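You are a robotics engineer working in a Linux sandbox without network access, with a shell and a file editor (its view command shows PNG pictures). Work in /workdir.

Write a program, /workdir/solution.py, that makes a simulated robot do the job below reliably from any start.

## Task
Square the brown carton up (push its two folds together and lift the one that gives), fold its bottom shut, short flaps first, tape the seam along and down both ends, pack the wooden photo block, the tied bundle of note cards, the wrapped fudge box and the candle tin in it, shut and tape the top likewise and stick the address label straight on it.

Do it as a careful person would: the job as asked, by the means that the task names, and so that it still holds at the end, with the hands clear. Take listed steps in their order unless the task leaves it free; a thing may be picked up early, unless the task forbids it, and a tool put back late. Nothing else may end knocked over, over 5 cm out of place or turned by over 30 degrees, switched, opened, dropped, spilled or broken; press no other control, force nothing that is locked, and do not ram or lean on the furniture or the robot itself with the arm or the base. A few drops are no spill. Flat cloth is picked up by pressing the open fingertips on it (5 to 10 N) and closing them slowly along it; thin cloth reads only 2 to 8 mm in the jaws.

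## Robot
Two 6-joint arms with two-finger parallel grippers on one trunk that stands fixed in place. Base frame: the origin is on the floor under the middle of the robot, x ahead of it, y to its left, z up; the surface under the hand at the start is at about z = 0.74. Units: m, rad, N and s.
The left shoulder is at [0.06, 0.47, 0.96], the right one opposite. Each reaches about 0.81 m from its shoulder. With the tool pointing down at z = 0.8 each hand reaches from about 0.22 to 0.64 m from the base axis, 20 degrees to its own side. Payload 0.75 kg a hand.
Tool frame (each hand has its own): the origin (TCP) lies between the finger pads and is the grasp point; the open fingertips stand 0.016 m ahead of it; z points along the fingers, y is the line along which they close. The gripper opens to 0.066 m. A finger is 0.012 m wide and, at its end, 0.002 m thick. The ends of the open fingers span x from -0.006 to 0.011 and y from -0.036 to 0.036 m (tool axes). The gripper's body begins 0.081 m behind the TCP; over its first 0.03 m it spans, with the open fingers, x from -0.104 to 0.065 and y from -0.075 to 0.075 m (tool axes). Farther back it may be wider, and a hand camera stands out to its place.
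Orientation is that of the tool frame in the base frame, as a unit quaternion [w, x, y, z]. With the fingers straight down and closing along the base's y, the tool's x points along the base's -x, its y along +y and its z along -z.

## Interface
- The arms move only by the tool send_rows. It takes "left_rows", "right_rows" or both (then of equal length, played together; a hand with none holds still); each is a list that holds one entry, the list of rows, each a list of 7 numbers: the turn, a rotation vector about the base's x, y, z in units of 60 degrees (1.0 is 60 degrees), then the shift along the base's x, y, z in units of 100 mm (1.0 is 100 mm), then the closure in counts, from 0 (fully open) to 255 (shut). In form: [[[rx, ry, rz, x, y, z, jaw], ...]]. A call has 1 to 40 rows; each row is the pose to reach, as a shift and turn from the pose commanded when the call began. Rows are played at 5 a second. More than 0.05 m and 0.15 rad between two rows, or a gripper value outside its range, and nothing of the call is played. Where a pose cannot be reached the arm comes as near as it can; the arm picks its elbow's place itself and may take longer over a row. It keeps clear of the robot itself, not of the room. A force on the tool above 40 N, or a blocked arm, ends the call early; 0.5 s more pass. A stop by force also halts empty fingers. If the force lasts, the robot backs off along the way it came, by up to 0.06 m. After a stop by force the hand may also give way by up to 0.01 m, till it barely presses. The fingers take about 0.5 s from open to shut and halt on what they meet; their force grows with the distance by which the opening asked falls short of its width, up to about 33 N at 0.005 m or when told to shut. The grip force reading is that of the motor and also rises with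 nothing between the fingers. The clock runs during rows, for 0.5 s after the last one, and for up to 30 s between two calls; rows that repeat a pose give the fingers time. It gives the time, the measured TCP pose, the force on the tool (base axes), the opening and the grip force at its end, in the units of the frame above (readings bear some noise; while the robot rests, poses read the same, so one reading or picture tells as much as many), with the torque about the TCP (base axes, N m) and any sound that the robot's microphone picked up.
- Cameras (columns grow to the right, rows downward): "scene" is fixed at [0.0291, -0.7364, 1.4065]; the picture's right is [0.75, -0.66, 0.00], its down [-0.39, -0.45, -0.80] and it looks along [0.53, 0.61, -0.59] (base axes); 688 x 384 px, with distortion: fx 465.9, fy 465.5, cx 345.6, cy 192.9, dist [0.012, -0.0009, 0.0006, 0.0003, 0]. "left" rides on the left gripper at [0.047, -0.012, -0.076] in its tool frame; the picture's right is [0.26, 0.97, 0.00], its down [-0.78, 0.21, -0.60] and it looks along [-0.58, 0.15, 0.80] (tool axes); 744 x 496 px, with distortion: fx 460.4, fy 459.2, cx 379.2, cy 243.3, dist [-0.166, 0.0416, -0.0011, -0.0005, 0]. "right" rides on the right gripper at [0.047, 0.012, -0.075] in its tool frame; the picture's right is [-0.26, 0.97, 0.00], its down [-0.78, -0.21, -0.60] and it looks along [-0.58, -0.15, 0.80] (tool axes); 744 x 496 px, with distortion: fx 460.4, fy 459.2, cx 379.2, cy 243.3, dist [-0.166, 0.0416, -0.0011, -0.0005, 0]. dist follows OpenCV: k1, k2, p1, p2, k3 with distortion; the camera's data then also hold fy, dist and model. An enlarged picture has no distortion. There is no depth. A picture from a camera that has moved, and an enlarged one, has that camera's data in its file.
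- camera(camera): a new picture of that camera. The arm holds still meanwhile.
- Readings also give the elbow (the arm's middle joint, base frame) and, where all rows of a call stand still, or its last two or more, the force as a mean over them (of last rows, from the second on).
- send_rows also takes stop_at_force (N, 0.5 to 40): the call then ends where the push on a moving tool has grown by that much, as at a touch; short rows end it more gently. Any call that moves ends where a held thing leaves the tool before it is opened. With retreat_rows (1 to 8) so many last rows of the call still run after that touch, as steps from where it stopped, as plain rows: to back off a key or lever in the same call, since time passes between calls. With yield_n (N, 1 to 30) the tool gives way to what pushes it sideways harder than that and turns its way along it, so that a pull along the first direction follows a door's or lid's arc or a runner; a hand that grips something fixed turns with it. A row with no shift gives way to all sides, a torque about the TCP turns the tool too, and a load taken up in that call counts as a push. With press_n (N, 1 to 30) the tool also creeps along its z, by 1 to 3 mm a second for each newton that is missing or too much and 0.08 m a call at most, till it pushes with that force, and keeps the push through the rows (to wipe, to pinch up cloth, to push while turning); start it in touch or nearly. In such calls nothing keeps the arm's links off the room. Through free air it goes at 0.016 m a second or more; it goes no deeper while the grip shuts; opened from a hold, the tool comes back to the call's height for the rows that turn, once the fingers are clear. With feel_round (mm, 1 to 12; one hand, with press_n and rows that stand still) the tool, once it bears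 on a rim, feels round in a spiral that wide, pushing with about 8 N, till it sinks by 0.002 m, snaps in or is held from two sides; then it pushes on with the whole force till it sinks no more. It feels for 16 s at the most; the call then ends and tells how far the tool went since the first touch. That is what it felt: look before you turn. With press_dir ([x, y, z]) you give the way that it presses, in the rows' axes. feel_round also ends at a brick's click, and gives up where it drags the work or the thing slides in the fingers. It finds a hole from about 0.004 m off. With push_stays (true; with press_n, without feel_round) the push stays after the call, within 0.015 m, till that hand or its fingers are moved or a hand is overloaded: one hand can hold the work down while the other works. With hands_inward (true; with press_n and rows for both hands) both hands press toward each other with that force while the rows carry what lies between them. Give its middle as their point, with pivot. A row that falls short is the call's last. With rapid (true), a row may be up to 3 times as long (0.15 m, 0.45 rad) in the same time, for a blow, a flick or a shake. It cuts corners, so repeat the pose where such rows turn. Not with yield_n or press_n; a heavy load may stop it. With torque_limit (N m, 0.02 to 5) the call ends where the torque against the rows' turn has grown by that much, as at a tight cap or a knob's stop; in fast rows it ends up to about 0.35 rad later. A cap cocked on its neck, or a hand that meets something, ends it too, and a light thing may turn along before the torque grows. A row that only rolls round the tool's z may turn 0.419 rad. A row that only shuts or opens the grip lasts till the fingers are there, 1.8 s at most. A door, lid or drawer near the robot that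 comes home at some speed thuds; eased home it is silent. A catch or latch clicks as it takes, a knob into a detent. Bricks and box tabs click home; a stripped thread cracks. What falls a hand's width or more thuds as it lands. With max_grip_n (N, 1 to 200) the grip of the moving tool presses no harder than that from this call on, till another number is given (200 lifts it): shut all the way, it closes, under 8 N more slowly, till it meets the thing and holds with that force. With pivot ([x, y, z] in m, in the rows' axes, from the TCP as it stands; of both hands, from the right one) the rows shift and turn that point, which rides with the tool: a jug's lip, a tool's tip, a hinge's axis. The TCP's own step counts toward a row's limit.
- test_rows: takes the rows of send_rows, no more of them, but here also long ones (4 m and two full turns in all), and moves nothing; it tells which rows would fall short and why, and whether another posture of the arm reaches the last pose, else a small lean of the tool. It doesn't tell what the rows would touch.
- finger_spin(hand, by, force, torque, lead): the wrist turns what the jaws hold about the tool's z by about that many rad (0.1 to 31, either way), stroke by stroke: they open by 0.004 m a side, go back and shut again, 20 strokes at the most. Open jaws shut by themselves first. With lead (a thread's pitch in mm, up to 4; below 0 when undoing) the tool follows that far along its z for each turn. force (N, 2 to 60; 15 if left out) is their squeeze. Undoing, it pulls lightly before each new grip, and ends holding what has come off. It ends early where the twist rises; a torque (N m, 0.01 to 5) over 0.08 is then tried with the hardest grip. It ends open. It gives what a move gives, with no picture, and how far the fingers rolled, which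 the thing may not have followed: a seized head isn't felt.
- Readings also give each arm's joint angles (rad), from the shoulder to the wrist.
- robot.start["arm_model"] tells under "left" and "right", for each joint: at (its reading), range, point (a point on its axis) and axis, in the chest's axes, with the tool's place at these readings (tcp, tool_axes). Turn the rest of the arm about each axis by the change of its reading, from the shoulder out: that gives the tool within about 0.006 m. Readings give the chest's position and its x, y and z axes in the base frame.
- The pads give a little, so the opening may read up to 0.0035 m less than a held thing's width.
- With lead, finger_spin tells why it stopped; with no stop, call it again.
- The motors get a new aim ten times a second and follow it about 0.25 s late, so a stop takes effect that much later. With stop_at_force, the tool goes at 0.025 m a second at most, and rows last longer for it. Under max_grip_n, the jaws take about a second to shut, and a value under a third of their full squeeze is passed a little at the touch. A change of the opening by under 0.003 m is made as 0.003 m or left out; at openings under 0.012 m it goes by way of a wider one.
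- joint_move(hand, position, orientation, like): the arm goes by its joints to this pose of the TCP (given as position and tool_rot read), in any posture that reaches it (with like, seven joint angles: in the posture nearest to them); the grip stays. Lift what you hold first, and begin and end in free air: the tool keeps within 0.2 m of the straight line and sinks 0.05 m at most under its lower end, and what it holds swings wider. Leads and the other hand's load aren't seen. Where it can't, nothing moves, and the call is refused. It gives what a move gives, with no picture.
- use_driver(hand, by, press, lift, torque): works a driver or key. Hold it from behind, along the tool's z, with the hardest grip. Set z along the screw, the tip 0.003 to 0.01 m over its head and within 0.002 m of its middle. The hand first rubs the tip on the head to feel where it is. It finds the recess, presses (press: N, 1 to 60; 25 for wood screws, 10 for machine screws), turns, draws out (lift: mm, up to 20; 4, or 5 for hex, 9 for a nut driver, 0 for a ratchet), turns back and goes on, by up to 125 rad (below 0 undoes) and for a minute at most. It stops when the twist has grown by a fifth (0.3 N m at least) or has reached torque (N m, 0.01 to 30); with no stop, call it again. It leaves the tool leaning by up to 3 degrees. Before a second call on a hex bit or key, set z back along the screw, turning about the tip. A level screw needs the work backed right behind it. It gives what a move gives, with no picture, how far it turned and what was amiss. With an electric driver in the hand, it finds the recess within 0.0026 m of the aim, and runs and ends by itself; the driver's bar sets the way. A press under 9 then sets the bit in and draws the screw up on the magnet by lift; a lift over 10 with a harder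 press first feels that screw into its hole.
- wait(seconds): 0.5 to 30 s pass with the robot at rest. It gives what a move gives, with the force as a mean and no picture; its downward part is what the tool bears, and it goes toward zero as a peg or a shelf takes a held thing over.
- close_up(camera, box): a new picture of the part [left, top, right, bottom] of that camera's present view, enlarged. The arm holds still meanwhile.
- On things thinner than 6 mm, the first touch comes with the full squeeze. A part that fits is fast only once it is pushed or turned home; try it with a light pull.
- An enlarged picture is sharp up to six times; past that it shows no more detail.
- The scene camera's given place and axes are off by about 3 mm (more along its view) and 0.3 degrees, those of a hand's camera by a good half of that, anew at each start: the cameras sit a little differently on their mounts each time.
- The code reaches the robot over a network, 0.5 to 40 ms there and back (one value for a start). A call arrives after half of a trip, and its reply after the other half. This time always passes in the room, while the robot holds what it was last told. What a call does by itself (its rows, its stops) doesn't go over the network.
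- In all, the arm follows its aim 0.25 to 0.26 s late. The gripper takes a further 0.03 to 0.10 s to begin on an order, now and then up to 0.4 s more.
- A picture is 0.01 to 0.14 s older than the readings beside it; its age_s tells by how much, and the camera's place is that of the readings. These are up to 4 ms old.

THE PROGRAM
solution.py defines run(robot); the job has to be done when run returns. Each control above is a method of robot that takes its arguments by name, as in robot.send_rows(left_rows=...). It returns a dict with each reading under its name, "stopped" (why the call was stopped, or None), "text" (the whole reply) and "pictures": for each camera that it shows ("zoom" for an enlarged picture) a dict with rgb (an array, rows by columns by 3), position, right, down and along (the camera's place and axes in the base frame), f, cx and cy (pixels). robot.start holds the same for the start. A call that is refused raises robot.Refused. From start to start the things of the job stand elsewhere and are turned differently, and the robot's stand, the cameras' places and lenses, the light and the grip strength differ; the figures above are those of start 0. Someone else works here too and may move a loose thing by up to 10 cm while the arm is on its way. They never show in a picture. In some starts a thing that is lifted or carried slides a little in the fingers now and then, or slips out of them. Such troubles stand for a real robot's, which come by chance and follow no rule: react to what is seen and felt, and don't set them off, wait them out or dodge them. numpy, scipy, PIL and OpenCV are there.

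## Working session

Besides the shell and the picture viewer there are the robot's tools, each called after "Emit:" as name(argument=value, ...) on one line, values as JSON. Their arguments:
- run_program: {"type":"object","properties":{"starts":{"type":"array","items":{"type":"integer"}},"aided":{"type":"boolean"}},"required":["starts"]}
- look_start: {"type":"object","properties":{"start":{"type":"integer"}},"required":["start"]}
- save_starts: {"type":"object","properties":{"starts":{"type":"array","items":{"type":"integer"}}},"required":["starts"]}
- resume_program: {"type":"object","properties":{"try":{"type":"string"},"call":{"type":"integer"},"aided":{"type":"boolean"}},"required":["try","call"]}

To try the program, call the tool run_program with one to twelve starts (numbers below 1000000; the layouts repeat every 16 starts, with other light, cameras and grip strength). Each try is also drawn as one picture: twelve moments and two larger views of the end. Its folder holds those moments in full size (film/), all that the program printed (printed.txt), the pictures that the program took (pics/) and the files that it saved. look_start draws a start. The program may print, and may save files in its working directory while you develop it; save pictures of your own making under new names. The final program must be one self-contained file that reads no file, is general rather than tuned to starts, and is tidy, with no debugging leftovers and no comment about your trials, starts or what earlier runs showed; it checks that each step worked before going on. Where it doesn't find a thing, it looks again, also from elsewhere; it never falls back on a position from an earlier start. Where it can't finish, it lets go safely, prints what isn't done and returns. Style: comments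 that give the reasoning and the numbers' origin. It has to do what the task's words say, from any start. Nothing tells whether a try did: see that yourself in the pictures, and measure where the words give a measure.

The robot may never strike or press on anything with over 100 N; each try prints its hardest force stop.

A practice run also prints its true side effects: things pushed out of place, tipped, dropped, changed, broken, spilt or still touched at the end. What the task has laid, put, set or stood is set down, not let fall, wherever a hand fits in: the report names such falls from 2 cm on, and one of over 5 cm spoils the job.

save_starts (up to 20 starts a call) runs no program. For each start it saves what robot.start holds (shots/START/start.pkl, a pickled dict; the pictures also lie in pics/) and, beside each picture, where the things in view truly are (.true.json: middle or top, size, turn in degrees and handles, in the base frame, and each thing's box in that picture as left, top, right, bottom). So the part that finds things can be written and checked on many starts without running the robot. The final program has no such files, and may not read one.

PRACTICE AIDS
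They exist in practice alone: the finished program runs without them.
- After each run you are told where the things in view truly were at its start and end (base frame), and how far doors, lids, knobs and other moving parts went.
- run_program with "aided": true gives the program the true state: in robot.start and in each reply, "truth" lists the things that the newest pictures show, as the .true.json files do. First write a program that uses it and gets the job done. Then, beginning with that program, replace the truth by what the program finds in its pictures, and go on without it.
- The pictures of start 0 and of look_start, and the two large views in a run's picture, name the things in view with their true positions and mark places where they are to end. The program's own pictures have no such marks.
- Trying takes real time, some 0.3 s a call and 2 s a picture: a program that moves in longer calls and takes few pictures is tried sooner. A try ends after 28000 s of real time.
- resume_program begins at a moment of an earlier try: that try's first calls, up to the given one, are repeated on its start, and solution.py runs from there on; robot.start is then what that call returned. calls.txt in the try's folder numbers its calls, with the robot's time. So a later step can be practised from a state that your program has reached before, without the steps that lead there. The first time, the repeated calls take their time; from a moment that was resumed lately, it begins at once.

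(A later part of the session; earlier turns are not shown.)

```bash
cd /workdir; cat src/c_kin.py src/c_room.py src/d_arm.py
```

```text
class Chain:
    """Kinematics of one arm. Joint signs are those of the right arm; the left one's rolls are mirrored."""

    def __init__(self, model, chest, side):
        pts = np.array(model["point"], float)
        self.shoulder = pts[1] + chest
        self.sign = vec(1, 1, 1, 1, 1, 1) if side == "right" else vec(-1, 1, 1, -1, 1, -1)
        self.upper = np.linalg.norm(pts[3] - pts[1])
        self.fore = np.linalg.norm(pts[5] - pts[3])
        self.hand = np.linalg.norm(np.array(model["tcp"]) - pts[5])
        self.crank = math.acos((pts[3] - pts[1])[2] / self.upper) - model["at"][1]
        limits = np.delete(np.array(model["range"], float), 2, 0)
        self.low, self.high = limits[:, 0], limits[:, 1]

    def links(self, q):
        """Elbow, wrist, the tool's pose and the six joint axes."""
        R1 = rot_z(q[0])
        elbow = self.shoulder + (R1 @ rot_y(q[1] + self.crank))[:, 2] * self.upper
        R3 = R1 @ rot_y(q[1] + q[2])
        wrist = elbow + R3[:, 2] * self.fore
        R4 = R3 @ rot_z(q[3])
        R6 = R4 @ rot_y(q[4]) @ rot_z(q[5])
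        axes = np.array([Z, R1[:, 1], R1[:, 1], R3[:, 2], R4[:, 1], R6[:, 2]])
        return elbow, wrist, pose(wrist + R6[:, 2] * self.hand, R6), axes

    def fk(self, q):
        return self.links(q)[2]

    def ik(self, T, flip=False):
        """Elbow-up joint angles for a tool pose, or None out of reach. `flip` bends the wrist the other way."""
        d = T[:3, 3] - T[:3, 2] * self.hand - self.shoulder
        q1, r, far = math.atan2(d[1], d[0]), math.hypot(d[0], d[1]), math.sqrt(d @ d)
        c = (far ** 2 - self.upper ** 2 - self.fore ** 2) / (2 * self.upper * self.fore)
        if abs(c) > 1:
            return None
        bend = math.acos(c)
        q2 = math.atan2(r, d[2]) - math.atan2(self.fore * math.sin(bend), self.upper + self.fore * c) - self.crank
        q3 = bend + self.crank
        W = (rot_z(q1) @ rot_y(q2 + q3)).T @ T[:3, :3]
        q4, q5, q6 = math.atan2(W[1, 2], W[0, 2]), math.acos(max(-1, min(1, W[2, 2]))), math.atan2(W[2, 1], -W[2, 0])
        return vec(q1, q2, q3, wrap(q4 + math.pi), -q5, wrap(q6 + math.pi)) if flip else vec(q1, q2, q3, q4, q5, q6)

    def margin(self, q):
        """Smallest distance to a joint limit; a straight elbow and a straight wrist count as limits."""
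        if q is None:
            return -1.0
        return min((q - self.low).min(), (self.high - q).min(), q[2] - self.crank - 0.2, abs(q[4]) - 0.15)

    def weight_torques(self, q, load=0.0, at=(0, 0, 0)):
        """Joint torques from gravity, with rough link masses for an arm of this size and a load in the hand."""
        elbow, wrist, T, axes = self.links(q)
        joints = np.array([self.shoulder, self.shoulder, elbow, wrist, wrist, wrist])
        lumps = [(0.8, 0.3 * self.shoulder + 0.7 * elbow, 2), (1.1, (elbow + wrist) / 2, 3),
                 (1.0, apply(T, (-0.008, 0, -0.125)), 6), (load, apply(T, at), 6)]
        torque = np.zeros(6)
        for mass, p, n in lumps:
            arm = p - joints[:n]
            torque[:n] += 9.81 * mass * (axes[:n, 1] * arm[:, 0] - axes[:n, 0] * arm[:, 1])
        return torque

    def push_torques(self, q, force, at):
        """Joint torques that exert `force` at the point `at` (tool axes)."""
        elbow, wrist, T, axes = self.links(q)
        joints = np.array([self.shoulder, self.shoulder, elbow, wrist, wrist, wrist])
        return (axes * np.cross(apply(T, at) - joints, force)).sum(1)


class Solid:
    """A box with half sizes `half` at the pose T; `round_` rounds its upright edges, up to a cylinder."""

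    def __init__(self, T, half, round_=0.0):
        self.T, self.half, self.round = T, np.array(half, float), round_

    def distance(self, points):
        q = np.abs((points - self.T[:3, 3]) @ self.T[:3, :3]) - self.half
        xy = q[:, :2] + self.round
        flat = np.linalg.norm(np.maximum(xy, 0), axis=1) + np.minimum(xy.max(1), 0) - self.round
        return np.hypot(np.maximum(flat, 0), np.maximum(q[:, 2], 0)) + np.minimum(np.maximum(flat, q[:, 2]), 0)

    def moved(self, T):
        return Solid(T @ self.T, self.half, self.round)

    def skin(self, step=0.02):
        """Points on the surface."""
        grid = np.stack(np.meshgrid(*[np.linspace(-h, h, math.ceil(2 * h / step) + 1) for h in self.half]), -1)
        p = grid.reshape(-1, 3)
        p = p[(np.abs(p) > self.half - 1e-9).any(1)]
        core = np.clip(p[:, :2], self.round - self.half[:2], self.half[:2] - self.round)
        out = p[:, :2] - core
        p[:, :2] = core + out * np.minimum(1, self.round / (np.linalg.norm(out, axis=1, keepdims=True) + 1e-9))
        return apply(self.T, p)


def block(x0, x1, y0, y1, z0, z1, round_=0.0):
    return Solid(pose(vec(x0 + x1, y0 + y1, z0 + z1) / 2), vec(x1 - x0, y1 - y0, z1 - z0) / 2, round_)


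TIP = 0.016  # the fingertips stand this far ahead of the TCP
# A finger in sections: distance behind its tip, half width along the tool's x, thickness along y.
FINGER = [(0.0, 0.006, 0.002), (0.068, 0.028, 0.028), (0.09, 0.02, 0.03)]
# The rest of the hand in tool axes, from the data sheet's bounds: finger rail, hand camera, bracket, motors.
HAND = [block(-0.02, 0.02, -0.075, 0.075, -0.102, -0.076), block(0.028, 0.065, -0.026, 0.026, -0.097, -0.064),
        block(-0.104, -0.062, -0.022, 0.022, -0.14, -0.095), block(-0.07, 0.0, -0.022, 0.022, -0.16, -0.125),
        block(-0.028, 0.028, -0.032, 0.032, -0.22, -0.1)]
HAND_SKIN = np.concatenate([part.skin(0.025) for part in HAND])


def finger_skin(width, beyond=0.0):
    """Points on both fingers in tool axes, from `beyond` behind the tips on."""
    back, half, thick = np.transpose(FINGER)
    return np.array([(s * np.interp(b, back, half), side * (width / 2 + t * np.interp(b, back, thick)), TIP - b)
                     for b in (0.0, 0.01, 0.02, 0.035, 0.05, 0.068, 0.09) if b >= beyond
                     for s in (-1, 0, 1) for t in (0, 1) for side in (-1, 1)])


def clearance(points, solids):
    return min([solid.distance(points).min() for solid in solids], default=1.0)


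# A soft joint comes to rest short of its aim: by its friction (rad, against the way it last moved) and by its
# share of the weight (rad per N m). Both are this arm type's figures, from commanded against read angles.
FRICTION_LAG = vec(4.3, 11.0, 9.3, 3.5, 2.7, 5.5) * 1e-3
WEIGHT_LAG = vec(0.0, 2.0, 2.1, 12.0, 7.7, 0.0) * 1e-3
SOFTNESS = vec(13.5, 4.0, 4.5, 13.0, 6.0, 50.0) * 1e-3  # rad per N m that a joint gives under a push


def at_tip(p, R):
    """The tool pose that puts the fingertips at p."""
    return pose(p - R[:, 2] * TIP, R)


def tip_of(T):
    return T[:3, 3] + T[:3, 2] * TIP


def quaternion(R):
    x, y, z, w = Rotation.from_matrix(R).as_quat()
    return [float(w), float(x), float(y), float(z)]


class Arm:
    """One arm. `read` and `cmd` are in the motors' terms; `pose` and `goal` are true poses in the room."""

    def __init__(self, side, start):
        self.side = side
        self.chain = Chain(start["arm_model"][side], np.array(start["chest position"]), side)
        self.offset = np.zeros(6)  # true minus read joint angles, found by calibration
        self.way = np.zeros(6)  # -1..1: the way each joint last moved
        self.trim = np.zeros(6)  # what settling has added to the command
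        self.load, self.load_at = 0.0, np.zeros(3)
        self.push, self.push_at = np.zeros(3), vec(0, 0, TIP)  # the force that the tool is to exert, and where
        self.jaw = OPEN
        self.astray = False  # the robot's commanded pose is known only roughly
        self.take(start)
        self.mount = inv(self.read) @ View(start["pictures"][side]).T
        self.rest()

    def take(self, reply):
        s = self.side
        w, x, y, z = reply[s + "_tool_rot"]
        self.read = pose(reply[s + "_position"], Rotation.from_quat([x, y, z, w]).as_matrix())
        joints = np.delete(np.array(reply[s + "_joint angles"]), 2) * self.chain.sign
        self.flip = joints[4] < 0
        q = self.chain.ik(self.read, self.flip)
        self.q_read = joints if q is None or np.abs(q - joints).max() > 0.02 else q
        self.force = np.array(reply[s + "_contact_force"])
        self.torque = np.array(reply[s + "_ft_torque"])
        self.width = reply[s + "_gripper_width"]

    @property
    def q(self):
        return self.q_read + self.offset

    @property
    def pose(self):
        return self.chain.fk(self.q)

    @property
    def tip(self):
        return tip_of(self.pose)

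    @property
    def lag(self):
        """How far the tool is from where it was sent."""
        return self.pose[:3, 3] - self.goal[:3, 3]

    def rest(self):
        """The commanded pose is the measured one, as at the start and after a stop."""
        self.cmd, self.goal, self.q_goal = self.read.copy(), self.pose, self.q
        self.way, self.trim = np.zeros(6), np.zeros(6)

    def reaches(self, T, margin=0.05):
        q = self.chain.ik(T, self.flip)
        return q is not None and self.chain.margin(q - self.offset) > margin

    def command(self, T):
        """The motor angles to ask for so that the tool comes to rest at the true pose T."""
        q = self.chain.ik(T, self.flip)
        if q is None or self.chain.margin(q - self.offset) < -0.1:
            raise Failed(f"the {self.side} arm can't reach {np.round(T[:3, 3], 3)}")
        self.way = np.clip(self.way + (q - self.q_goal) / 0.003, -1, 1)
        self.trim *= np.exp(-np.abs(q - self.q_goal) / 0.1)
        self.goal, self.q_goal = T, q
        sag = WEIGHT_LAG * self.chain.weight_torques(q, self.load, self.load_at)
        give = SOFTNESS * self.chain.push_torques(q, self.push, self.push_at)
        q = q - self.offset - sag + give + FRICTION_LAG * self.way + self.trim
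        return np.clip(q, self.chain.low + 0.01, self.chain.high - 0.01)


class Rig:
    """The robot: both arms, moved by true poses, and the cameras."""

    def __init__(self, robot):
        self.robot = robot
        self.left, self.right = self.arms = [Arm(side, robot.start) for side in SIDES]
        self.scene_fix = np.eye(4)  # from the scene camera's given pose to its calibrated one

    def call(self, name, **args):
        reply = getattr(self.robot, name)(**args)
        if "left_position" in reply:
            for arm in self.arms:
                arm.take(reply)
        return reply

    def play(self, paths, jaws=None, **options):
        """Move arms along lists of true poses, together. Returns False if the call was stopped."""
        count = max(len(p) for p in paths.values())
        jaws = {arm: (jaws or {}).get(arm, arm.jaw) for arm in paths}
        steps = []
        last = {arm: arm.cmd for arm in paths}
        for i in range(count):
            to = {arm: arm.chain.fk(arm.command(p[min(i, len(p) - 1)])) for arm, p in paths.items()}
            # A row may be 0.05 m and 0.15 rad long.
            n = max(len(line(last[arm], to[arm], 0.048, 0.145)) for arm in paths)
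            steps += [{arm: blend(last[arm], to[arm], (k + 1) / n) for arm in paths} for k in range(n)]
            last = to
        for i in range(0, len(steps), 40):
            args = {}
            for arm in paths:
                rows = [np.r_[rotvec(s[arm][:3, :3] @ arm.cmd[:3, :3].T) / (60 * DEG),
                              (s[arm][:3, 3] - arm.cmd[:3, 3]) * 10, jaws[arm]].tolist() for s in steps[i:i + 40]]
                args[arm.side + "_rows"] = [rows]
            reply = self.call("send_rows", **args, **options)
            for arm in paths:
                arm.cmd, arm.jaw = steps[i:i + 40][-1][arm], jaws[arm]
            if not self.went_well(reply, paths):
                return False
        return True

    def went_well(self, reply, moved):
        if reply["stopped"] and "now the measured one" in reply["text"]:
            for arm in self.arms:
                arm.rest()
        elif reply["stopped"] or "out of reach" in reply["text"]:
            for arm in moved:
                arm.rest()
                arm.astray = True
        else:
            return True
        return False

    def go(self, arm, *poses, step=0.025, turn=0.1, jaw=None, **options):
        """Straight lines through the poses."""
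        path = []
        for T in poses:
            path += line(path[-1] if path else arm.goal, T, step, turn)
        return self.play({arm: path}, None if jaw is None else {arm: jaw}, **options)

    def both(self, left, right, step=0.025, turn=0.1, jaws=None, **options):
        goals = dict(zip(self.arms, (left, right)))
        n = max(len(line(arm.goal, T, step, turn)) for arm, T in goals.items())
        return self.play({arm: [blend(arm.goal, T, (i + 1) / n) for i in range(n)] for arm, T in goals.items()},
                         jaws, **options)

    def shift(self, arm, d, **options):
        return self.go(arm, shifted(arm.goal, d), **options)

    def grip(self, arm, jaw, **options):
        return self.play({arm: [arm.goal]}, {arm: jaw}, **options)

    def by_joints(self, arm, T):
        """Poses along the straight way in joint space, which keeps off the wrist's singular line."""
        q = arm.chain.ik(T, arm.flip)
        if q is None:
            raise Failed(f"the {arm.side} arm can't reach {np.round(T[:3, 3], 3)}")
        n = max(1, math.ceil(np.abs((q - arm.q_goal) * vec(2, 2, 2, 1, 1, 1)).max() / 0.11))
        return [arm.chain.fk(arm.q_goal + (q - arm.q_goal) * (i + 1) / n) for i in range(n)]

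    def swing(self, arm, T, flip=False):
        """Through free air by the joints."""
        if flip == arm.flip and not arm.astray:
            return self.play({arm: self.by_joints(arm, T)})
        # joint_move can bend the wrist the other way, and it sets the commanded pose anew.
        before, arm.flip = arm.flip, flip
        try:
            q = arm.command(T)
        finally:
            arm.flip = before
        arm.cmd, arm.astray = arm.chain.fk(q), False
        reply = self.call("joint_move", hand=arm.side, position=arm.cmd[:3, 3].tolist(),
                          orientation=quaternion(arm.cmd[:3, :3]), like=np.insert(q * arm.chain.sign, 2, 0).tolist())
        return self.went_well(reply, [arm])

    def settle(self, *arms, within=0.0015, tries=2):
        """In free air: trim the command until the readings say that the tool is at its goal."""
        for _ in range(tries):
            off = [arm for arm in arms if np.linalg.norm(arm.lag) > within]
            if not off:
                return
            for arm in off:
                miss = np.clip(arm.q_goal - arm.q, -0.04, 0.04)
                # A joint that must turn back has to cross its friction band first.
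                back = (miss * arm.way < 0) & (np.abs(miss) > 0.002)
                arm.trim += np.where(miss * arm.way < 0, 0, 0.8 * miss)
                arm.way = np.where(back, 0.8 * np.sign(miss), arm.way)
            self.play({arm: [arm.goal] for arm in off})

    def look(self, source):
        """A picture from an arm's camera or, with None, from the scene camera; its pose is the calibrated one."""
        name = source.side if source else "scene"
        return self.placed(View(self.call("camera", camera=name)["pictures"][name]), source)

    def zoom(self, source, box):
        reply = self.call("close_up", camera=source.side if source else "scene", box=[int(b) for b in box])
        return self.placed(View(reply["pictures"]["zoom"]), source)

    def placed(self, view, source):
        view.arm = source
        view.given = view.T
        if source:
            view.q_read, view.width = source.q_read.copy(), source.width
            view.T = source.pose @ source.mount
        else:
            view.T = self.scene_fix @ view.T
        return view
```

```bash
cd /workdir; cat src/e_calib.py src/x_dev.py lib.py layouts.py dry.py
```

```text
def skew(v):
    S = np.zeros(v.shape[:-1] + (3, 3))
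    S[..., 0, 1], S[..., 0, 2], S[..., 1, 2] = -v[..., 2], v[..., 1], -v[..., 0]
    return S - np.swapaxes(S, -1, -2)


def nudged(T, d):
    """The pose T shifted by d[:3] and turned about its own origin by d[3:]."""
    return pose(T[:3, 3] + d[:3], rot(d[3:]) @ T[:3, :3])


def difference(A, B):
    return np.r_[A[:3, 3] - B[:3, 3], rotvec(A[:3, :3] @ B[:3, :3].T)]


def eye_pose(arm, eye, target, roll=0.0):
    """The tool pose that puts the arm's camera at `eye`, looking at `target`, rolled from upright."""
    along = unit(np.subtract(target, eye))
    right = unit(np.cross(along, Z + 0.2 * X))
    return pose(eye, np.column_stack([right, np.cross(along, right), along]) @ rot_z(roll)) @ inv(arm.mount)


def feature_tracks(views):
    """Points of the room that show in three or more pictures: view, point and image ray of each sighting."""
    sift = cv2.SIFT_create(900, contrastThreshold=0.02)
    found = []
    for view in views:
        mask = None if view.arm is None else (~finger_mask(view, 12)).astype(np.uint8)
        keys, desc = sift.detectAndCompute(cv2.cvtColor(view.rgb, cv2.COLOR_RGB2GRAY), mask)
        if len(keys) < 10:
            found.append(None)
            continue
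        # SIFT works on a doubled picture, which shifts its points by a quarter pixel.
        rays = view.rays(np.array([k.pt for k in keys]) - 0.25) @ view.T[:3, :3]
        found.append((rays[:, :2], np.sqrt(desc / desc.sum(1, keepdims=True))))
    links = []
    for i, j in itertools.combinations([k for k, f in enumerate(found) if f], 2):
        alike = found[i][1] @ found[j][1].T
        rows, best = np.arange(len(alike)), alike.argmax(1)
        first, mutual = alike[rows, best], alike.argmax(0)[best] == rows
        alike[rows, best] = 0
        ok = np.flatnonzero(mutual & (1 - first < 0.55 * (1 - alike.max(1))))
        if len(ok) >= 16:
            inliers = cv2.findEssentialMat(found[i][0][ok], found[j][0][best[ok]], np.eye(3), cv2.USAC_ACCURATE,
                                           0.999, 1 / 460)[1]
            if inliers is not None and inliers.sum() >= 14:
                links += [(first[a], (i, a), (j, best[a])) for a in ok[inliers.ravel() > 0]]
    track = {}
    for _, a, b in sorted(links, reverse=True):
        A, B = track.setdefault(a, dict([a])), track.setdefault(b, dict([b]))
        if A is not B and not A.keys() & B.keys():
            A.update(B)
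            track.update({item: A for item in B.items()})
    tracks = sorted({id(t): t for t in track.values() if len(t) >= 3}.values(), key=len, reverse=True)[:1200]
    seen = [(i, n, found[i][0][a]) for n, t in enumerate(tracks) for i, a in t.items()]
    return [np.array(column) for column in zip(*seen)] if seen else [np.zeros(0, int)] * 3


def finger_mask(view, grow):
    """Where the hand's own fingers are in its camera's picture."""
    mask = np.zeros((view.h, view.w), np.uint8)
    for side in (1, -1):
        corners = [(x * s, side * (view.width / 2 + y), TIP - back)
                   for back, x, out in FINGER for s in (1, -1) for y in (0, out)]
        c = apply(inv(view.arm.mount), corners)
        # Draw the finger as a cloud of points, as a part of it lies behind the camera.
        pairs = np.array(list(itertools.combinations(c, 2)))
        s = np.linspace(0, 1, 12)[:, None, None]
        cloud = (pairs[:, 0] * s + pairs[:, 1] * (1 - s)).reshape(-1, 3)
        uv = view.project(cloud[cloud[:, 2] > 0.015], np.eye(4))
        cv2.fillConvexPoly(mask, cv2.convexHull(np.clip(uv, -3000, 3000).astype(np.int32)), 1)
    return cv2.dilate(mask, np.ones((2 * grow + 1,) * 2, np.uint8)) > 0


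# Prior spread of the unknowns: an arm's joint offsets (the rolls carry most of the stated 2 to 6 degrees), its
# camera's seat (shift, turn), the same for the other arm, and the scene camera.
ARM_SPREAD = np.r_[0.007, 0.007, 0.007, 0.04, 0.02, 0.07, [0.0015] * 3, [0.003] * 3]
SPREAD = np.r_[ARM_SPREAD, ARM_SPREAD, [0.003] * 3, [0.005] * 3]


def bundle_adjust(rig, views):
    """Find the joint offsets and camera seats under which all pictures agree on where the room's features are."""
    cam, point, ray = feature_tracks(views)
    if len(cam) < 500:
        raise Failed("too few features to calibrate on")
    n, m = len(views), point.max() + 1

    def predicted(x):
        poses = []
        for view in views:
            if view.arm is None:
                poses.append(nudged(view.given, x[24:]))
            else:
                own = x[12 * rig.arms.index(view.arm):][:12]
                poses.append(view.arm.chain.fk(view.q_read + own[:6]) @ view.arm.mount @ pose(own[6:9], rot(own[9:])))
        return np.array(poses)

    x = np.zeros(30)
    T = predicted(x)
    # First guess for the points: nearest to all their rays, drawn a little toward the back of the table.
    d = np.einsum("nij,nj->ni", T[cam, :3, :3], np.c_[ray, np.ones(len(ray))])
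    across = np.eye(3) - d[:, :, None] * d[:, None, :] / (d * d).sum(1)[:, None, None]
    A, b = np.tile(1e-3 * np.eye(3), (m, 1, 1)), np.tile(1e-3 * vec(0.65, -0.2, 0.85), (m, 1))
    np.add.at(A, point, across)
    np.add.at(b, point, np.einsum("nij,nj->ni", across, T[cam, :3, 3]))
    P = np.linalg.solve(A, b[..., None])[..., 0]
    focal = np.minimum([view.K[0, 0] for view in views], 1200)[cam]
    # Each picture may stray from the model by the noise of its readings.
    stray = np.ravel([[5e-4] * 3 + [15e-4] * 3 if view.arm else [1e-4] * 6 for view in views])
    for scale in [40, 30, 20, 14, 10, 7, 5, 3, 2, 1.5] + [1.0] * 10:
        R, w = T[cam, :3, :3], P[point] - T[cam, :3, 3]
        c = np.einsum("nji,nj->ni", R, w)
        depth = np.maximum(c[:, 2:], 0.05)
        miss = (c[:, :2] / depth - ray) * focal[:, None]
        size = np.linalg.norm(miss, axis=1)
        weight = (1 / (1 + (size / scale) ** 2) / max(0.6, scale / 2) ** 2)[:, None, None]
        D = np.concatenate([np.tile(np.eye(2), (len(c), 1, 1)), -(c[:, :2] / depth)[..., None]], 2)
        Jp = (D * (focal[:, None] / depth)[..., None]) @ R.transpose(0, 2, 1)
        Jc = np.concatenate([-Jp, Jp @ skew(w)], 2)
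        Wc, Wp = weight * Jc.transpose(0, 2, 1), weight * Jp.transpose(0, 2, 1)
        U, V, W = np.zeros((n, 6, 6)), np.tile(400 * np.eye(3), (m, 1, 1)), np.zeros((n, 6, m, 3))
        gc, gp = np.zeros((n, 6)), np.zeros((m, 3))
        np.add.at(U, cam, Wc @ Jc)
        np.add.at(V, point, Wp @ Jp)
        np.add.at(gc, cam, (Wc @ miss[..., None])[..., 0])
        np.add.at(gp, point, (Wp @ miss[..., None])[..., 0])
        W[cam, :, point] = Wc @ Jp
        V = np.linalg.inv(V)
        WV, W = np.einsum("cinj,njk->cink", W, V, optimize=True).reshape(6 * n, -1), W.reshape(6 * n, -1)

        def strays(x):
            return np.ravel([difference(a, b) for a, b in zip(T, predicted(x))]) / stray

        e = strays(x)
        J = np.c_[np.diag(1 / stray), np.transpose([(strays(x + 1e-5 * u) - e) / 1e-5 for u in np.eye(30)])]
        H = block_diag(block_diag(*U) - WV @ W.T, np.diag(SPREAD ** -2)) + J.T @ J
        step = -np.linalg.solve(H, np.r_[gc.ravel() - WV @ gp.ravel(), x / SPREAD ** 2] + J.T @ e)
        P -= np.einsum("nij,nj->ni", V, gp + (W.T @ step[:6 * n]).reshape(m, 3))
        T = np.array([nudged(a, s) for a, s in zip(T, step[:6 * n].reshape(n, 6))])
        x += step[6 * n:]
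    good = np.bincount(cam[size < 1.5], minlength=n)
    return x, T, good, P[np.bincount(point[size < 1.0], minlength=m) >= 4]


def adopt(rig, views, x, poses):
    for arm, own in zip(rig.arms, x[:24].reshape(2, 12)):
        arm.offset, arm.mount = own[:6], arm.mount @ pose(own[6:9], rot(own[9:]))
        arm.goal, arm.q_goal = arm.pose, arm.q
    for view, T in zip(views, poses):
        view.T = T
        if view.arm is None:
            rig.scene_fix = T @ inv(view.given)


DOWN = aim(-Z, Y)
PARK = {"left": pose((0.27, 0.38, 1.06), DOWN), "right": pose((0.27, -0.58, 1.06), DOWN)}

# Camera places (x, y, z, roll in degrees) for looking at the back of the table, where the leaflet gives features.
# They turn every joint both ways, which tells the offsets apart, and keep the hand above z = 0.92 and before
# x = 0.55, clear of all that stands on the table.
CALIBRATION_EYES = {
    "left": [(0.35, 0.3, 1.0, 120), (0.4, 0.3, 1.2, 60), (0.4, 0.2, 1.2, -60), (0.4, -0.1, 1.1, 0),
             (0.25, 0, 1.0, -120), (0.25, 0.3, 1.0, -120), (0.35, -0.1, 1.0, 120)],
    "right": [(0.35, 0, 1.1, 0), (0.3, -0.2, 1.2, 0), (0.25, -0.1, 1.1, -60), (0.25, -0.4, 1.0, 120),
              (0.4, -0.1, 1.2, -120), (0.3, -0.6, 1.1, 60), (0.35, -0.5, 1.0, -120)]}


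def park(rig, *arms):
    for arm in arms:
        rig.swing(arm, PARK[arm.side])


def calibrate(rig):
    """The readings are off by a constant angle at each joint. Returns the pictures taken and the points seen."""
    views = []
    park(rig, rig.right)
    for arm in rig.arms:
        for x, y, z, roll in CALIBRATION_EYES[arm.side]:
            rig.swing(arm, eye_pose(arm, vec(x, y, z), vec(0.6, -0.2, 0.8), roll * DEG))
            views.append(rig.look(arm))
        park(rig, arm)
    scene = rig.look(None)
    views.append(scene)
    for y in (-0.33, -0.13):
        middle = np.clip(scene.project(vec(0.7, y, 0.86)), (115, 64), (scene.w - 115, scene.h - 64))
        views.append(rig.zoom(None, np.r_[middle - (115, 64), middle + (115, 64)]))
    x, poses, good, points = bundle_adjust(rig, views)
    adopt(rig, views, x, poses)
    return views, points, x, good


import pickle, builtins, os, time, traceback
from PIL import Image
np.set_printoptions(suppress=True,precision=4,linewidth=200)
_LOG=open('out.txt','w')
def print(*a): builtins.print(*a,file=_LOG,flush=True)
RESUME=None
class _P(pickle.Pickler):
    def persistent_id(s,o): return o.__name__ if isinstance(o,type) and globals().get(o.__name__) is o and o.__module__=='<run_path>' else None
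class _U(pickle.Unpickler):
    def persistent_load(s,n): return globals()[n]
class Dev(Rig):
    def __init__(s,robot):
        s.n=0; s.truth={}; s.now={}; s.log=[]; s.last=robot.start; s.marks={}; s.mem={}; s.npic=0
        Rig.__init__(s,robot); s.note(robot.start)
    def note(s,r):
        if r.get('truth'): s.now={t['name']:t for t in r['truth']}; s.truth.update(s.now)
    def call(s,name,**kw):
        r=Rig.call(s,name,**kw); s.n+=1; s.last=r; s.note(r)
        ex=[l for l in r['text'].split('\n') if not l.startswith(('left_','right_','chest','time','left joints','right joints','stops so far'))]
        if ex and name not in('camera','close_up'): print(f'  [{s.n}] !',[e[:230] for e in ex])
        if 'time' in r: s.t=r['time']
        s.log.append((s.n,name,{k:v for k,v in kw.items() if 'rows' not in k},[(a.pose,a.goal,a.force,a.width) for a in s.arms],r.get('truth')))
        return r
    def play(s,paths,jaws=None,**kw):
        ok=Rig.play(s,paths,jaws,**kw)
        if ok: s.log.append((s.n,'stiff',{},[(a.side,a.chain.ik(a.cmd,a.flip),a.q_read.copy(),a.force,a.torque,a.way.copy(),a.load) for a in paths],None))
        return ok
    def placed(s,view,source):
        v=Rig.placed(s,view,source); d=dict(v.__dict__); d['arm']=source and source.side; d['truth']=s.now; d['mount']=source and source.mount
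        d['hands']=[(a.q.copy(),a.width) for a in s.arms]
        d['rgb']=cv2.imencode('.png',v.rgb)[1]; os.makedirs('views',exist_ok=True); pickle.dump(d,open(f'views/{s.n:04d}.pkl','wb')); return v
    def show(s,a,tag=''):
        e=rotvec(a.pose[:3,:3]@a.goal[:3,:3].T)/DEG
        print(f"[{s.n}] {tag} {a.side[0]} tip={np.round(a.tip,4)} lag={np.round(a.lag*1000,1)} rot={np.round(e,1)} F={a.force} w={a.width}")
    def mark(s,name):
        st={k:v for k,v in s.__dict__.items() if k not in('robot','log','marks','last')}
        os.makedirs('marks',exist_ok=True); f=open(f'marks/{name}.pkl','wb'); _P(f).dump(st); f.close(); print('== mark',name,'call',s.n)
    def cstate(s,tag='',src=None):
        v=s.look(src); c=s.now.get('brown carton')
        print(f'[{s.n}]',tag,c and (c['centre'],c['yaw'],c['tilt']),' '.join(''.join(w[0] for w in k[13:].replace(' flap','').split())+f"={t['now']:.1f}" for k,t in sorted(s.now.items()) if 'now' in t and 'carton' in k and abs(t['now'])>1.5 and k[13:] not in('back wall','right wall'))); return v
def upgrade(d):
    for a in d.arms:
        for k,v in dict(astray=False,push=np.zeros(3),push_at=vec(0,0,TIP)).items(): a.__dict__.setdefault(k,v)
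def run(robot):
    if RESUME:
        d=Dev.__new__(Dev); d.__dict__.update(_U(open(f'/workdir/runs/{RESUME[0]}/marks/{RESUME[1]}.pkl','rb')).load()); d.robot=robot; d.log=[]; d.last=robot.start
        upgrade(d)
    else: d=Dev(robot)
    try: main(d,d.left,d.right)
    except Exception: print(traceback.format_exc())
    finally: pickle.dump(d.log,open('log.pkl','wb'))
def cframe(d):
    c=d.truth['brown carton']; c0=np.array(c['centre']); c0[2]=0.74
    ex=heading(c['yaw']*DEG); return c0,ex,np.cross(Z,ex)
def touch(d,arms,dirn=-Z,step=0.002,most=20):
    todo=list(arms)
    for k in range(most):
        d.play({a:[shifted(a.goal,dirn*step)] for a in todo})
        for a in list(todo):
            if a.lag@-dirn>0.004: todo.remove(a); d.show(a,'touch')
        if not todo: break
import json,pickle,glob,os,sys,time
from PIL import Image
for _f in sorted(glob.glob('/workdir/src/[a-w]_*.py')): exec(compile(open(_f).read(),_f,'exec'))
np.set_printoptions(suppress=True,precision=4,linewidth=200)
def load(path):
    j=json.load(open(path.replace('.png','.json'))); j['rgb']=np.array(Image.open(path).convert('RGB')); return View(j)
def save(a,f='/workdir/v/m.png'): Image.fromarray(a).save(f)
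class FakeRobot:
    def __init__(s,start): s.start=start
def fake_rig(n=0): return Rig(FakeRobot(pickle.load(open(f'/workdir/shots/{n}/start.pkl','rb'))))
def tile(ims,cols,w=None,f='/workdir/v/m.png'):
    if w: ims=[cv2.resize(i,(w,int(i.shape[0]*w/i.shape[1])),interpolation=cv2.INTER_AREA) for i in ims]
    H=max(i.shape[0] for i in ims);W=max(i.shape[1] for i in ims); M=np.zeros((H*((len(ims)+cols-1)//cols),W*cols,3),np.uint8)
    for k,i in enumerate(ims): M[(k//cols)*H:(k//cols)*H+i.shape[0],(k%cols)*W:(k%cols)*W+i.shape[1]]=i if i.ndim==3 else i[...,None]
    save(M,f)
def views(run,rig=None):
    out=[]
    for f in sorted(glob.glob(f'/workdir/runs/{run}/views/*.pkl')):
        v=View.__new__(View); v.__dict__.update(pickle.load(open(f,'rb'))); v.rgb=cv2.imdecode(v.rgb,1); v.n=int(os.path.basename(f)[:4]); v.side=v.arm
        if v.arm:
            a=type('A',(),{})(); a.mount=v.mount; a.side=v.arm; v.arm=a
        out.append(v)
    return out
def last(): return sorted(os.listdir('/workdir/runs'))[-1]
def ortho(v,F,u0,u1,v0,v1,res=0.0005,grid=0.01):
    us=np.arange(u0,u1,res); vs=np.arange(v1,v0,-res)
    P=apply(F,np.stack(np.broadcast_arrays(us[None,:],vs[:,None],0.0),-1)); uv=v.project(P).astype(np.float32)
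    im=cv2.remap(v.rgb,uv[...,0],uv[...,1],cv2.INTER_CUBIC)
    if grid:
        for a in np.arange(math.ceil(u0/grid),u1/grid):
            for b in np.arange(math.ceil(v0/grid),v1/grid):
                big=a%5==0 and b%5==0; c=(int(round((a*grid-u0)/res)),int(round((v1-b*grid)/res))); cv2.circle(im,c,2 if big else 1,(0,255,0) if big else (0,255,255),-1)
                if big: cv2.putText(im,f'{a*grid*1000:.0f},{b*grid*1000:.0f}',(c[0]+2,c[1]-3),0,0.33,(0,255,0))
    return im
from lib import *
def truth(n):
    seen={}
    for f in glob.glob(f'/workdir/shots/{n}/pics/*.true.json'):
        j=json.load(open(f)); j=j if isinstance(j,list) else [v for v in j.values() if isinstance(v,list)][0]
        for t in j: seen[t['name']]=t
    return seen
if __name__=='__main__':
    ims=[]; names={}
    for n in range(16):
        T=truth(n); im=np.full((300,470,3),255,np.uint8); S=400
        px=lambda p:(int((0.45-p[1])*S),int((0.9-p[0])*S))
        for x in np.arange(0.2,0.9,0.1): cv2.line(im,px((x,0.45)),px((x,-0.75)),(225,225,225))
        for y in np.arange(-0.7,0.45,0.1): cv2.line(im,px((0.15,y)),px((0.9,y)),(225,225,225) if abs(y)>.01 else (150,150,255))
        def rect(F,a,b,c,d,col): cv2.polylines(im,[np.array([px(apply(F,(x,y,0))) for x,y in((a,c),(b,c),(b,d),(a,d))])],True,col,1,cv2.LINE_AA)
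        for k,t in T.items():
            names[k]=t
            if k.startswith('brown carton '): continue
            c=t.get('centre') or t.get('top'); F=pose(c,rot_z(t.get('yaw',0)*DEG))
            if k=='brown carton': rect(F,-.1,.24,-.118,.118,(150,90,0)); rect(F,-.1,.24,-.048,.048,(150,90,0))
            elif k=='red tape gun':
                rect(F,-.152,-.019,-.027,-.005,(255,0,0)); cv2.circle(im,px(apply(F,(.04,.012,0))),int(.0535*S),(255,0,0)); cv2.circle(im,px(apply(F,(.1455,-.0475,0))),5,(0,0,0))
            else:
                s=t['size']; rect(F,-s[0]/2,s[0]/2,-s[1]/2,s[1]/2,(0,120,0)); cv2.putText(im,k.split()[-1][:5],px(c),0,0.3,(0,0,0))
        cv2.putText(im,str(n),(5,20),0,0.6,(0,0,0),2); cv2.rectangle(im,(0,0),(469,299),(0,0,0)); ims.append(im)
    tile(ims,4)
    for k,t in names.items():
        if 'flap' not in k: print(json.dumps(t)[:260])
# offline kinematic dry run of the current solution.py experiment
import runpy,os,sys,pickle,numpy as np,builtins
os.makedirs('/tmp/dry',exist_ok=True); os.chdir('/tmp/dry')
g={'__name__':'<run_path>'}; exec(compile(open('/workdir/solution.py').read(),'solution.py','exec'),g)
Dev=g['Dev']; worst={}
def play(s,paths,jaws=None,**kw):
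    n=max(len(p) for p in paths.values())
    for a,p in paths.items():
        m=9
        for T in p:
            q0=a.q_goal; a.command(T); q=a.q_goal; mm=a.chain.margin(q-a.offset)
            if np.abs(q-q0).max()>0.45: builtins.print('  JUMP',a.side,np.round(q0,2),np.round(q,2))
            if mm<m: m,qm=mm,q
        if m<0.12: builtins.print(f'  line {where()} {a.side} margin {m:.2f} q={np.round(qm,2)}')
        a.q_read=a.q_goal-a.offset
        if jaws and a in jaws: a.jaw=jaws[a]; a.width=0.066*(1-jaws[a]/255)
    s.n+=1; return True
def where():
    f=sys._getframe(); 
    while f.f_back and f.f_code.co_name!='main': f=f.f_back
    return open('/workdir/solution.py').read().split('\n')[f.f_lineno-1].strip()[:70]
Dev.play=play
def swing(s,a,T,flip=False):
    if flip==a.flip: return play(s,{a:s.by_joints(a,T)})
    a.flip=flip; a.command(T); a.q_read=a.q_goal-a.offset; return True
Dev.swing=swing
class Any(dict):
    def __missing__(s,k): return Any()
Dev.call=lambda s,*a,**k:Any(); Dev.look=Dev.zoom=Dev.cstate=Dev.show=Dev.mark=Dev.settle=lambda s,*a,**k:None
for k in('szoom','gstate','touch','walls','rel'): g[k]=lambda *a,**k:None
g['print']=lambda *a:None
run,mark=g['RESUME']
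d=Dev.__new__(Dev); d.__dict__.update(g['_U'](open(f'/workdir/runs/{run}/marks/{mark}.pkl','rb')).load()); d.log=[]; d.last={'text':''}
g['upgrade'](d)
for e in pickle.load(open(f'/workdir/runs/{run}/log.pkl','rb')):
    for t in e[4] or []: d.truth.setdefault(t['name'],t)
g['main'](d,d.left,d.right); builtins.print('dry ok')
```

```bash
cd /workdir; cat gunlib.py e9.py e14.py e20.py
```

```text
def gun_frame(d):
    g=d.truth['red tape gun']; return pose(g['centre'],rot_z(g['yaw']*DEG))@pose((0.1455,-0.0475,0))
def gun_grip(tilt,u=-0.191,depth=0.021):
    # tool pose in the gun frame; the tips reach `depth` below the handle's middle
    z=vec(math.sin(tilt),0,-math.cos(tilt)); return at_tip(vec(u,0.031,0)+z*depth/math.cos(tilt),aim(z,Y))
def gun_at(p,s,alpha):
    # roller centre p, travel along s (horizontal), contact angle alpha against a level surface
    u=-Z*math.cos(alpha)+s*math.sin(alpha); w=np.cross(s,-Z); return pose(p,np.column_stack([u,np.cross(w,u),w]))
def szoom(d,p,half=60):
    u=(d.mem.get('sv') or d.mem.setdefault('sv',d.look(None))).project(p); u=np.clip(u,(half,half*.56),(688-half,384-half*.56)); return d.zoom(None,[u[0]-half,u[1]-half*.56,u[0]+half,u[1]+half*.56])
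def gstate(d,H=None):
    g=d.now.get('red tape gun')
    if not g: return print('   gun unseen')
    out=''
    if H is not None:
        G=d.right.pose@inv(H); out=f"centre err(uvw) {np.round((apply(inv(G),g['centre'])-(-0.1455,0.0475,0))*1e3,1)} handle err {np.round((apply(inv(G),g['handles'][0])-(-0.2388,0.031,0))*1e3,1)}"
    print('   gun',g['centre'],g['yaw'],g['tilt'],out,[k for k in d.now if 'tape' in k])
def stand_up(G,H,top,yaw1,to):
    P=[]; yaw0=math.atan2(G[1,0],G[0,0]); grip=(G@H)[:3,3]
    for th in np.arange(3,top+1,3)*DEG:
        Rm=rot_z(yaw0+(yaw1-yaw0)*min(1,th/(50*DEG)))@rot_y(th); F=pose((0,0,0),Rm); p=grip+(to-grip)*th/(top*DEG)-(F@H)[:3,3]; p[2]=TABLE-apply(F,(0.008,0,-0.029))[2]
        P.append(pose(p,Rm)@H)
    return P
def peek(d,a,eye,tgt,zmin=0.84):
    rng=np.random.default_rng(0); best=None
    for k in range(1500):
        e=eye+rng.normal(0,1,3)*0.1*k/1500; r=rng.uniform(-2,2); T=eye_pose(a,e,tgt,r); q=a.chain.ik(T)
        if a.chain.margin(q)<0.15 or abs(q[3])>2.3: continue
        Hp=apply(T,[(0,0,0.02),(-0.11,0,-0.12),(0.06,0,-0.09),(0,.08,-.09),(0,-.08,-.09)])
        if Hp[:,2].min()<zmin or Hp[:,0].max()>0.62: continue
        c=np.linalg.norm(e-eye)+0.02*abs(r)
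        if best is None or c<best[0]: best=(c,T)
    d.swing(a,best[1])
def carton_frame(d):
    c0,ex,ey=cframe(d); return pose(c0,np.column_stack([ex,ey,Z]))
def walls(d):
    F=carton_frame(d); print('    ',{k[13:]:np.round(apply(inv(F),t['pivot'])*1e3,1).tolist() for k,t in d.now.items() if 'wall' in k})
def rel(d,F,*arms):
    print('    ',*[f"{a.side[0]} tip {np.round(apply(inv(F),a.tip)*1e3,1)} lag {np.round(a.lag@F[:3,:3]*1e3,1)} F {np.round(a.force@F[:3,:3],1)} w {a.width}" for a in arms])
def box_frame(d,up='bottom'):
    # from the truth: origin under the box's middle, x along the seam (to the right wall), y to the back
    c=d.truth['brown carton']; f=np.array(c['centre']); ex=heading(c['yaw']*DEG); ey=np.cross(Z,ex)
    th=d.truth['brown carton left wall']['now']*DEG; s=1 if up=='bottom' else -1
    m=f+0.0717*(s*ey*math.sin(th)+ex*math.cos(th)); m[2]=TABLE
    return pose(m,np.column_stack([ex,ey,Z]))
def lean(B,ax,ay,yv):
    # fingers down, the hand leaning toward +x / +y of the frame by these angles (deg); closing along yv
    return aim(B[:3,:3]@-vec(math.tan(ax*DEG),math.tan(ay*DEG),1),B[:3,:3]@vec(*yv))
def grip_b(u=-0.185,depth=0.017,tilt=0):
    return gun_grip(tilt,u,depth)@pose(R=rot_z(math.pi))
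def rise(G,H,turn,to,top=63):
    # handle up, the nose on the table; the gun turns by `turn` meanwhile and the grip goes to `to`
    P=[]; yaw0=math.atan2(G[1,0],G[0,0]); grip=(G@H)[:3,3]
    for s in np.linspace(0,1,22)[1:]:
        F=pose((0,0,0),rot_z(yaw0+turn*s)@rot_y(s*top*DEG)); p=grip+(to-grip)*s-(F@H)[:3,3]; p[2]=TABLE-apply(F,(0.008,0,-0.029))[2]
        P.append(pose(p,F[:3,:3])@H)
    return P
def gun_path(arm,G,H,to,end,delta):
    yaw0=math.atan2(G[1,0],G[0,0]); grip=(G@H)[:3,3]; P=[]; T1=100*DEG
    for s in np.linspace(0,1,25):
        th=max(0,(s-0.3)/0.7); F=pose((0,0,0),rot_z(yaw0+(T1-yaw0)*np.interp(s,(0,0.3,1),(0,0.55,1)))@rot_y(th*63*DEG)@rot(X,-delta*max(0,1-th*2))); p=grip+(to-grip)*min(1,s/0.5)-(F@H)[:3,3]
        p[2]=TABLE-0.063*0-apply(F,(0.008,0,-0.029))[2] if th>0 else grip[2]-(F@H)[2,3]
        if 0<th<0.3: p[2]=(th*p[2]+(0.3-th)*(grip[2]-(F@H)[2,3]))/0.3 if False else p[2]
        P.append(pose(p,F[:3,:3])@H)
    y2=math.atan2(end[1,2],end[0,2])%(2*math.pi); p1=P[-1][:3,3]; p2=(end@H)[:3,3]; A=[]
    for s in np.linspace(0,1,25)[1:]:
        A.append(pose(p1+(p2-p1)*s+Z*0.04*math.sin(s*math.pi),rot_z(T1+(y2-T1)*s)@rot_y((63+27*min(1,2*s))*DEG)@H[:3,:3]))
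    return P,A
def ubox(d):
    t=d.truth['brown carton inside']; a=t['yaw']*DEG
    if math.cos(a+50*DEG)<0: a+=math.pi
    return pose((*t['top'][:2],TABLE),rot_z(a))
def best(arm,T,flip=False):
    o=[T,T@pose(R=rot_z(math.pi))]; return max(o,key=lambda T:arm.chain.margin(arm.chain.ik(T,flip)))
RESUME=('030_start11','dragged')
def main(d,L,R):
    F=carton_frame(d); c0,ex,ey=cframe(d); P=lambda x,y,z:apply(F,(x,y-0.02,z))
    def RL(a): return aim(ex*math.sin(a*DEG)-Z*math.cos(a*DEG),-ex)
    def RR(a): return aim(-ex*math.sin(a*DEG)-Z*math.cos(a*DEG),-ex)
    def hook(p,a=17): return at_tip(p,RR(a))@pose((0,0.033,0))
    R.push_at=vec(0,-0.033,TIP)
    def state(): print('    L',np.round(apply(inv(F),L.tip)*1e3,1),np.round(L.force@F[:3,:3],1),'R',np.round(apply(inv(F)@R.pose,R.push_at)*1e3,1),np.round(R.force@F[:3,:3],1),'dist',round(1e3*np.linalg.norm(L.tip-apply(R.pose,R.push_at)),1))
    d.play({L:d.by_joints(L,at_tip(P(-0.112,0,0.07),RL(30))),R:d.by_joints(R,hook(P(0.252,0,0.07)))},{L:SHUT,R:OPEN})
    d.both(at_tip(P(-0.112,0,-0.002),RL(30)),hook(P(0.252,0,-0.004)),step=0.008); state(); zero=apply(R.pose,R.push_at)[2]-0.74
    h=0.0078
    d.both(at_tip(P(-0.112,0,0.001),RL(30)),hook(P(0.252,0,0.016)),step=0.008)
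    d.go(R,hook(P(0.252,0,zero+h)),step=0.008); d.settle(R,within=0.0005); state()
    d.both(at_tip(P(-0.102,0,0.001),RL(30)),hook(P(0.238,0,zero+h)),step=0.004); state()
    L.push=ex*22-Z*2; R.push=-ex*22; d.both(L.goal,R.goal); state()
    x0=(L.tip-c0)@ex+0.1015
    B=lambda th,r=0.138:P(x0+0.1+r*math.cos(th*DEG),0,0.0035+r*math.sin(th*DEG))
    th0=2
    for th,f in ((10,22),(20,14),(35,8),(55,3)):
        ths=np.linspace(th0,th,max(1,(th-th0)//3)+1)[1:]; m=(th+th0)/2*DEG; th0=th
        R.push=-(ex*math.cos(m)+Z*math.sin(m))*f; L.push=ex*f*math.cos(m)-Z*2
        d.play({R:[hook(B(t)) for t in ths],L:[L.goal]}); state()
    d.cstate('open'); d.mark('open')
    L.push=R.push=np.zeros(3)
    pA,pC=L.tip,apply(R.pose,R.push_at); e1=unit(pC-pA); slope=math.asin(e1[2]); span=lambda th:math.sqrt(0.2**2+0.14**2+2*0.2*0.14*math.cos(th*DEG))
    extra=np.linalg.norm(pC-pA)-span(55); print('extra',extra)
    def hold(s):
        th,mx,my,mz,yaw,sl,roll,bl,br=s
        M=rot_z(yaw*DEG)@rot_y(-sl*DEG)@rot(X,-roll*DEG); e1,e2,e3=M.T; h=(span(th)+extra)/2; m=vec(mx,my,mz)
        def tool(z): return np.column_stack([-e2,np.cross(z,-e2),z])
        return at_tip(m-e1*h,tool(e1*math.cos(bl*DEG)-e3*math.sin(bl*DEG))),at_tip(m+e1*h,tool(-e1*math.cos(br*DEG)-e3*math.sin(br*DEG)))@pose((0,0.033,0))
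    s0=vec(55,*(pA+pC)/2,math.atan2(e1[1],e1[0])/DEG,slope/DEG,0,60+slope/DEG,73-slope/DEG)
    for s1,n in (((65,0.42,-0.12,0.74+0.10,-90,0,0,50,45),12),((65,0.42,-0.12,0.74+0.19,-90,0,20,15,15),12),((65,0.42,-0.12,0.74+0.19,-90,0,90,0,0),16),((70,0.42,-0.12,0.74+0.138,-80,0,90,0,0),10),((100,0.42,-0.12,0.74+0.138,-75,0,90,0,0),10),((135,0.42,-0.12,0.74+0.138,-70,0,90,0,0),12)):
        s1=vec(*s1); PP=[hold(s0+(s1-s0)*(k+1)/n) for k in range(n)]; s0=s1
        d.play({L:[p[0] for p in PP],R:[p[1] for p in PP]}); state(); d.cstate(s1[0])
    d.mark('bent')
    for th in (110,90,70,50):
        s1=s0.copy(); s1[0]=th; PP=[hold(s0+(s1-s0)*(k+1)/6) for k in range(6)]; s0=s1
        d.play({L:[p[0] for p in PP],R:[p[1] for p in PP]}); d.cstate(th)
    d.mark('standing')
RESUME=('041_start11','shorts')
def main(d,L,R):
    B=box_frame(d); print(B[:3,3]); P=lambda *p:apply(B,p); ex,ey=B[:3,0],B[:3,1]
    def short(s,th,r,ax):
        t=th*DEG; p=vec(0.098-r*math.sin(t)+0.006*math.cos(t),0.015,0.163+r*math.cos(t)+0.006*math.sin(t))*vec(s,1,1)
        return at_tip(P(*p),lean(B,s*ax,-6,(-1,0,0)))
    rr=lambda t:np.interp(t,(0,90,140),(0.05,0.042,0.04)); ax=lambda t:np.interp(t,(0,90,130,150),(40,30,16,8))
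    def arc(a,b,f):
        ts=np.linspace(a,b,int(abs(b-a)/10)+2)[1:]
        for s,arm in ((-1,L),(1,R)): arm.push=-f*(s*ex*math.cos(b*DEG)+Z*math.sin(b*DEG))
        d.play({L:[short(-1,t,rr(t),ax(t)) for t in ts],R:[short(1,t,rr(t),ax(t)) for t in ts]}); d.cstate(b); rel(d,B,L,R)
    d.both(short(-1,60,0.045,35),short(1,60,0.045,35))
    arc(60,130,5); d.call('wait',seconds=30); d.cstate('held'); arc(130,60,0)
    arc(60,130,5); arc(130,143,5); arc(143,60,0)
    arc(60,130,5); arc(130,143,5); d.call('wait',seconds=15); d.cstate('held'); arc(143,60,0)
    d.both(shifted(L.goal,Z*0.1-ex*0.05),shifted(R.goal,Z*0.1+ex*0.05)); d.call('wait',seconds=30); d.cstate('free'); d.mark('shorts')
    d.both(short(-1,60,0.045,35),short(1,60,0.045,35))
    arc(60,130,5); arc(130,155,5); d.call('wait',seconds=5); d.cstate('held'); d.look(L); arc(155,60,0)
    d.both(shifted(L.goal,Z*0.1-ex*0.05),shifted(R.goal,Z*0.1+ex*0.05)); d.cstate('free'); d.mark('shorts2')
def main(d,L,R):
    views,points,x,good=calibrate(d); print(good); d.mem.update(points=points,x=x); d.mark('calib')
    for a,eyes in ((L,((0.36,0.25,1.17,0),(0.36,0.07,1.17,0))),(R,((0.36,-0.12,1.2,0),(0.36,-0.3,1.2,10),(0.36,-0.48,1.2,-20),(0.36,-0.64,1.2,0)))):
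        for e in eyes:
            d.swing(a,eye_pose(a,vec(*e[:3]),vec(0.41,e[1],TABLE),e[3]*DEG)); d.look(a)
        park(d,a)
    d.look(None); d.mark('survey')
```

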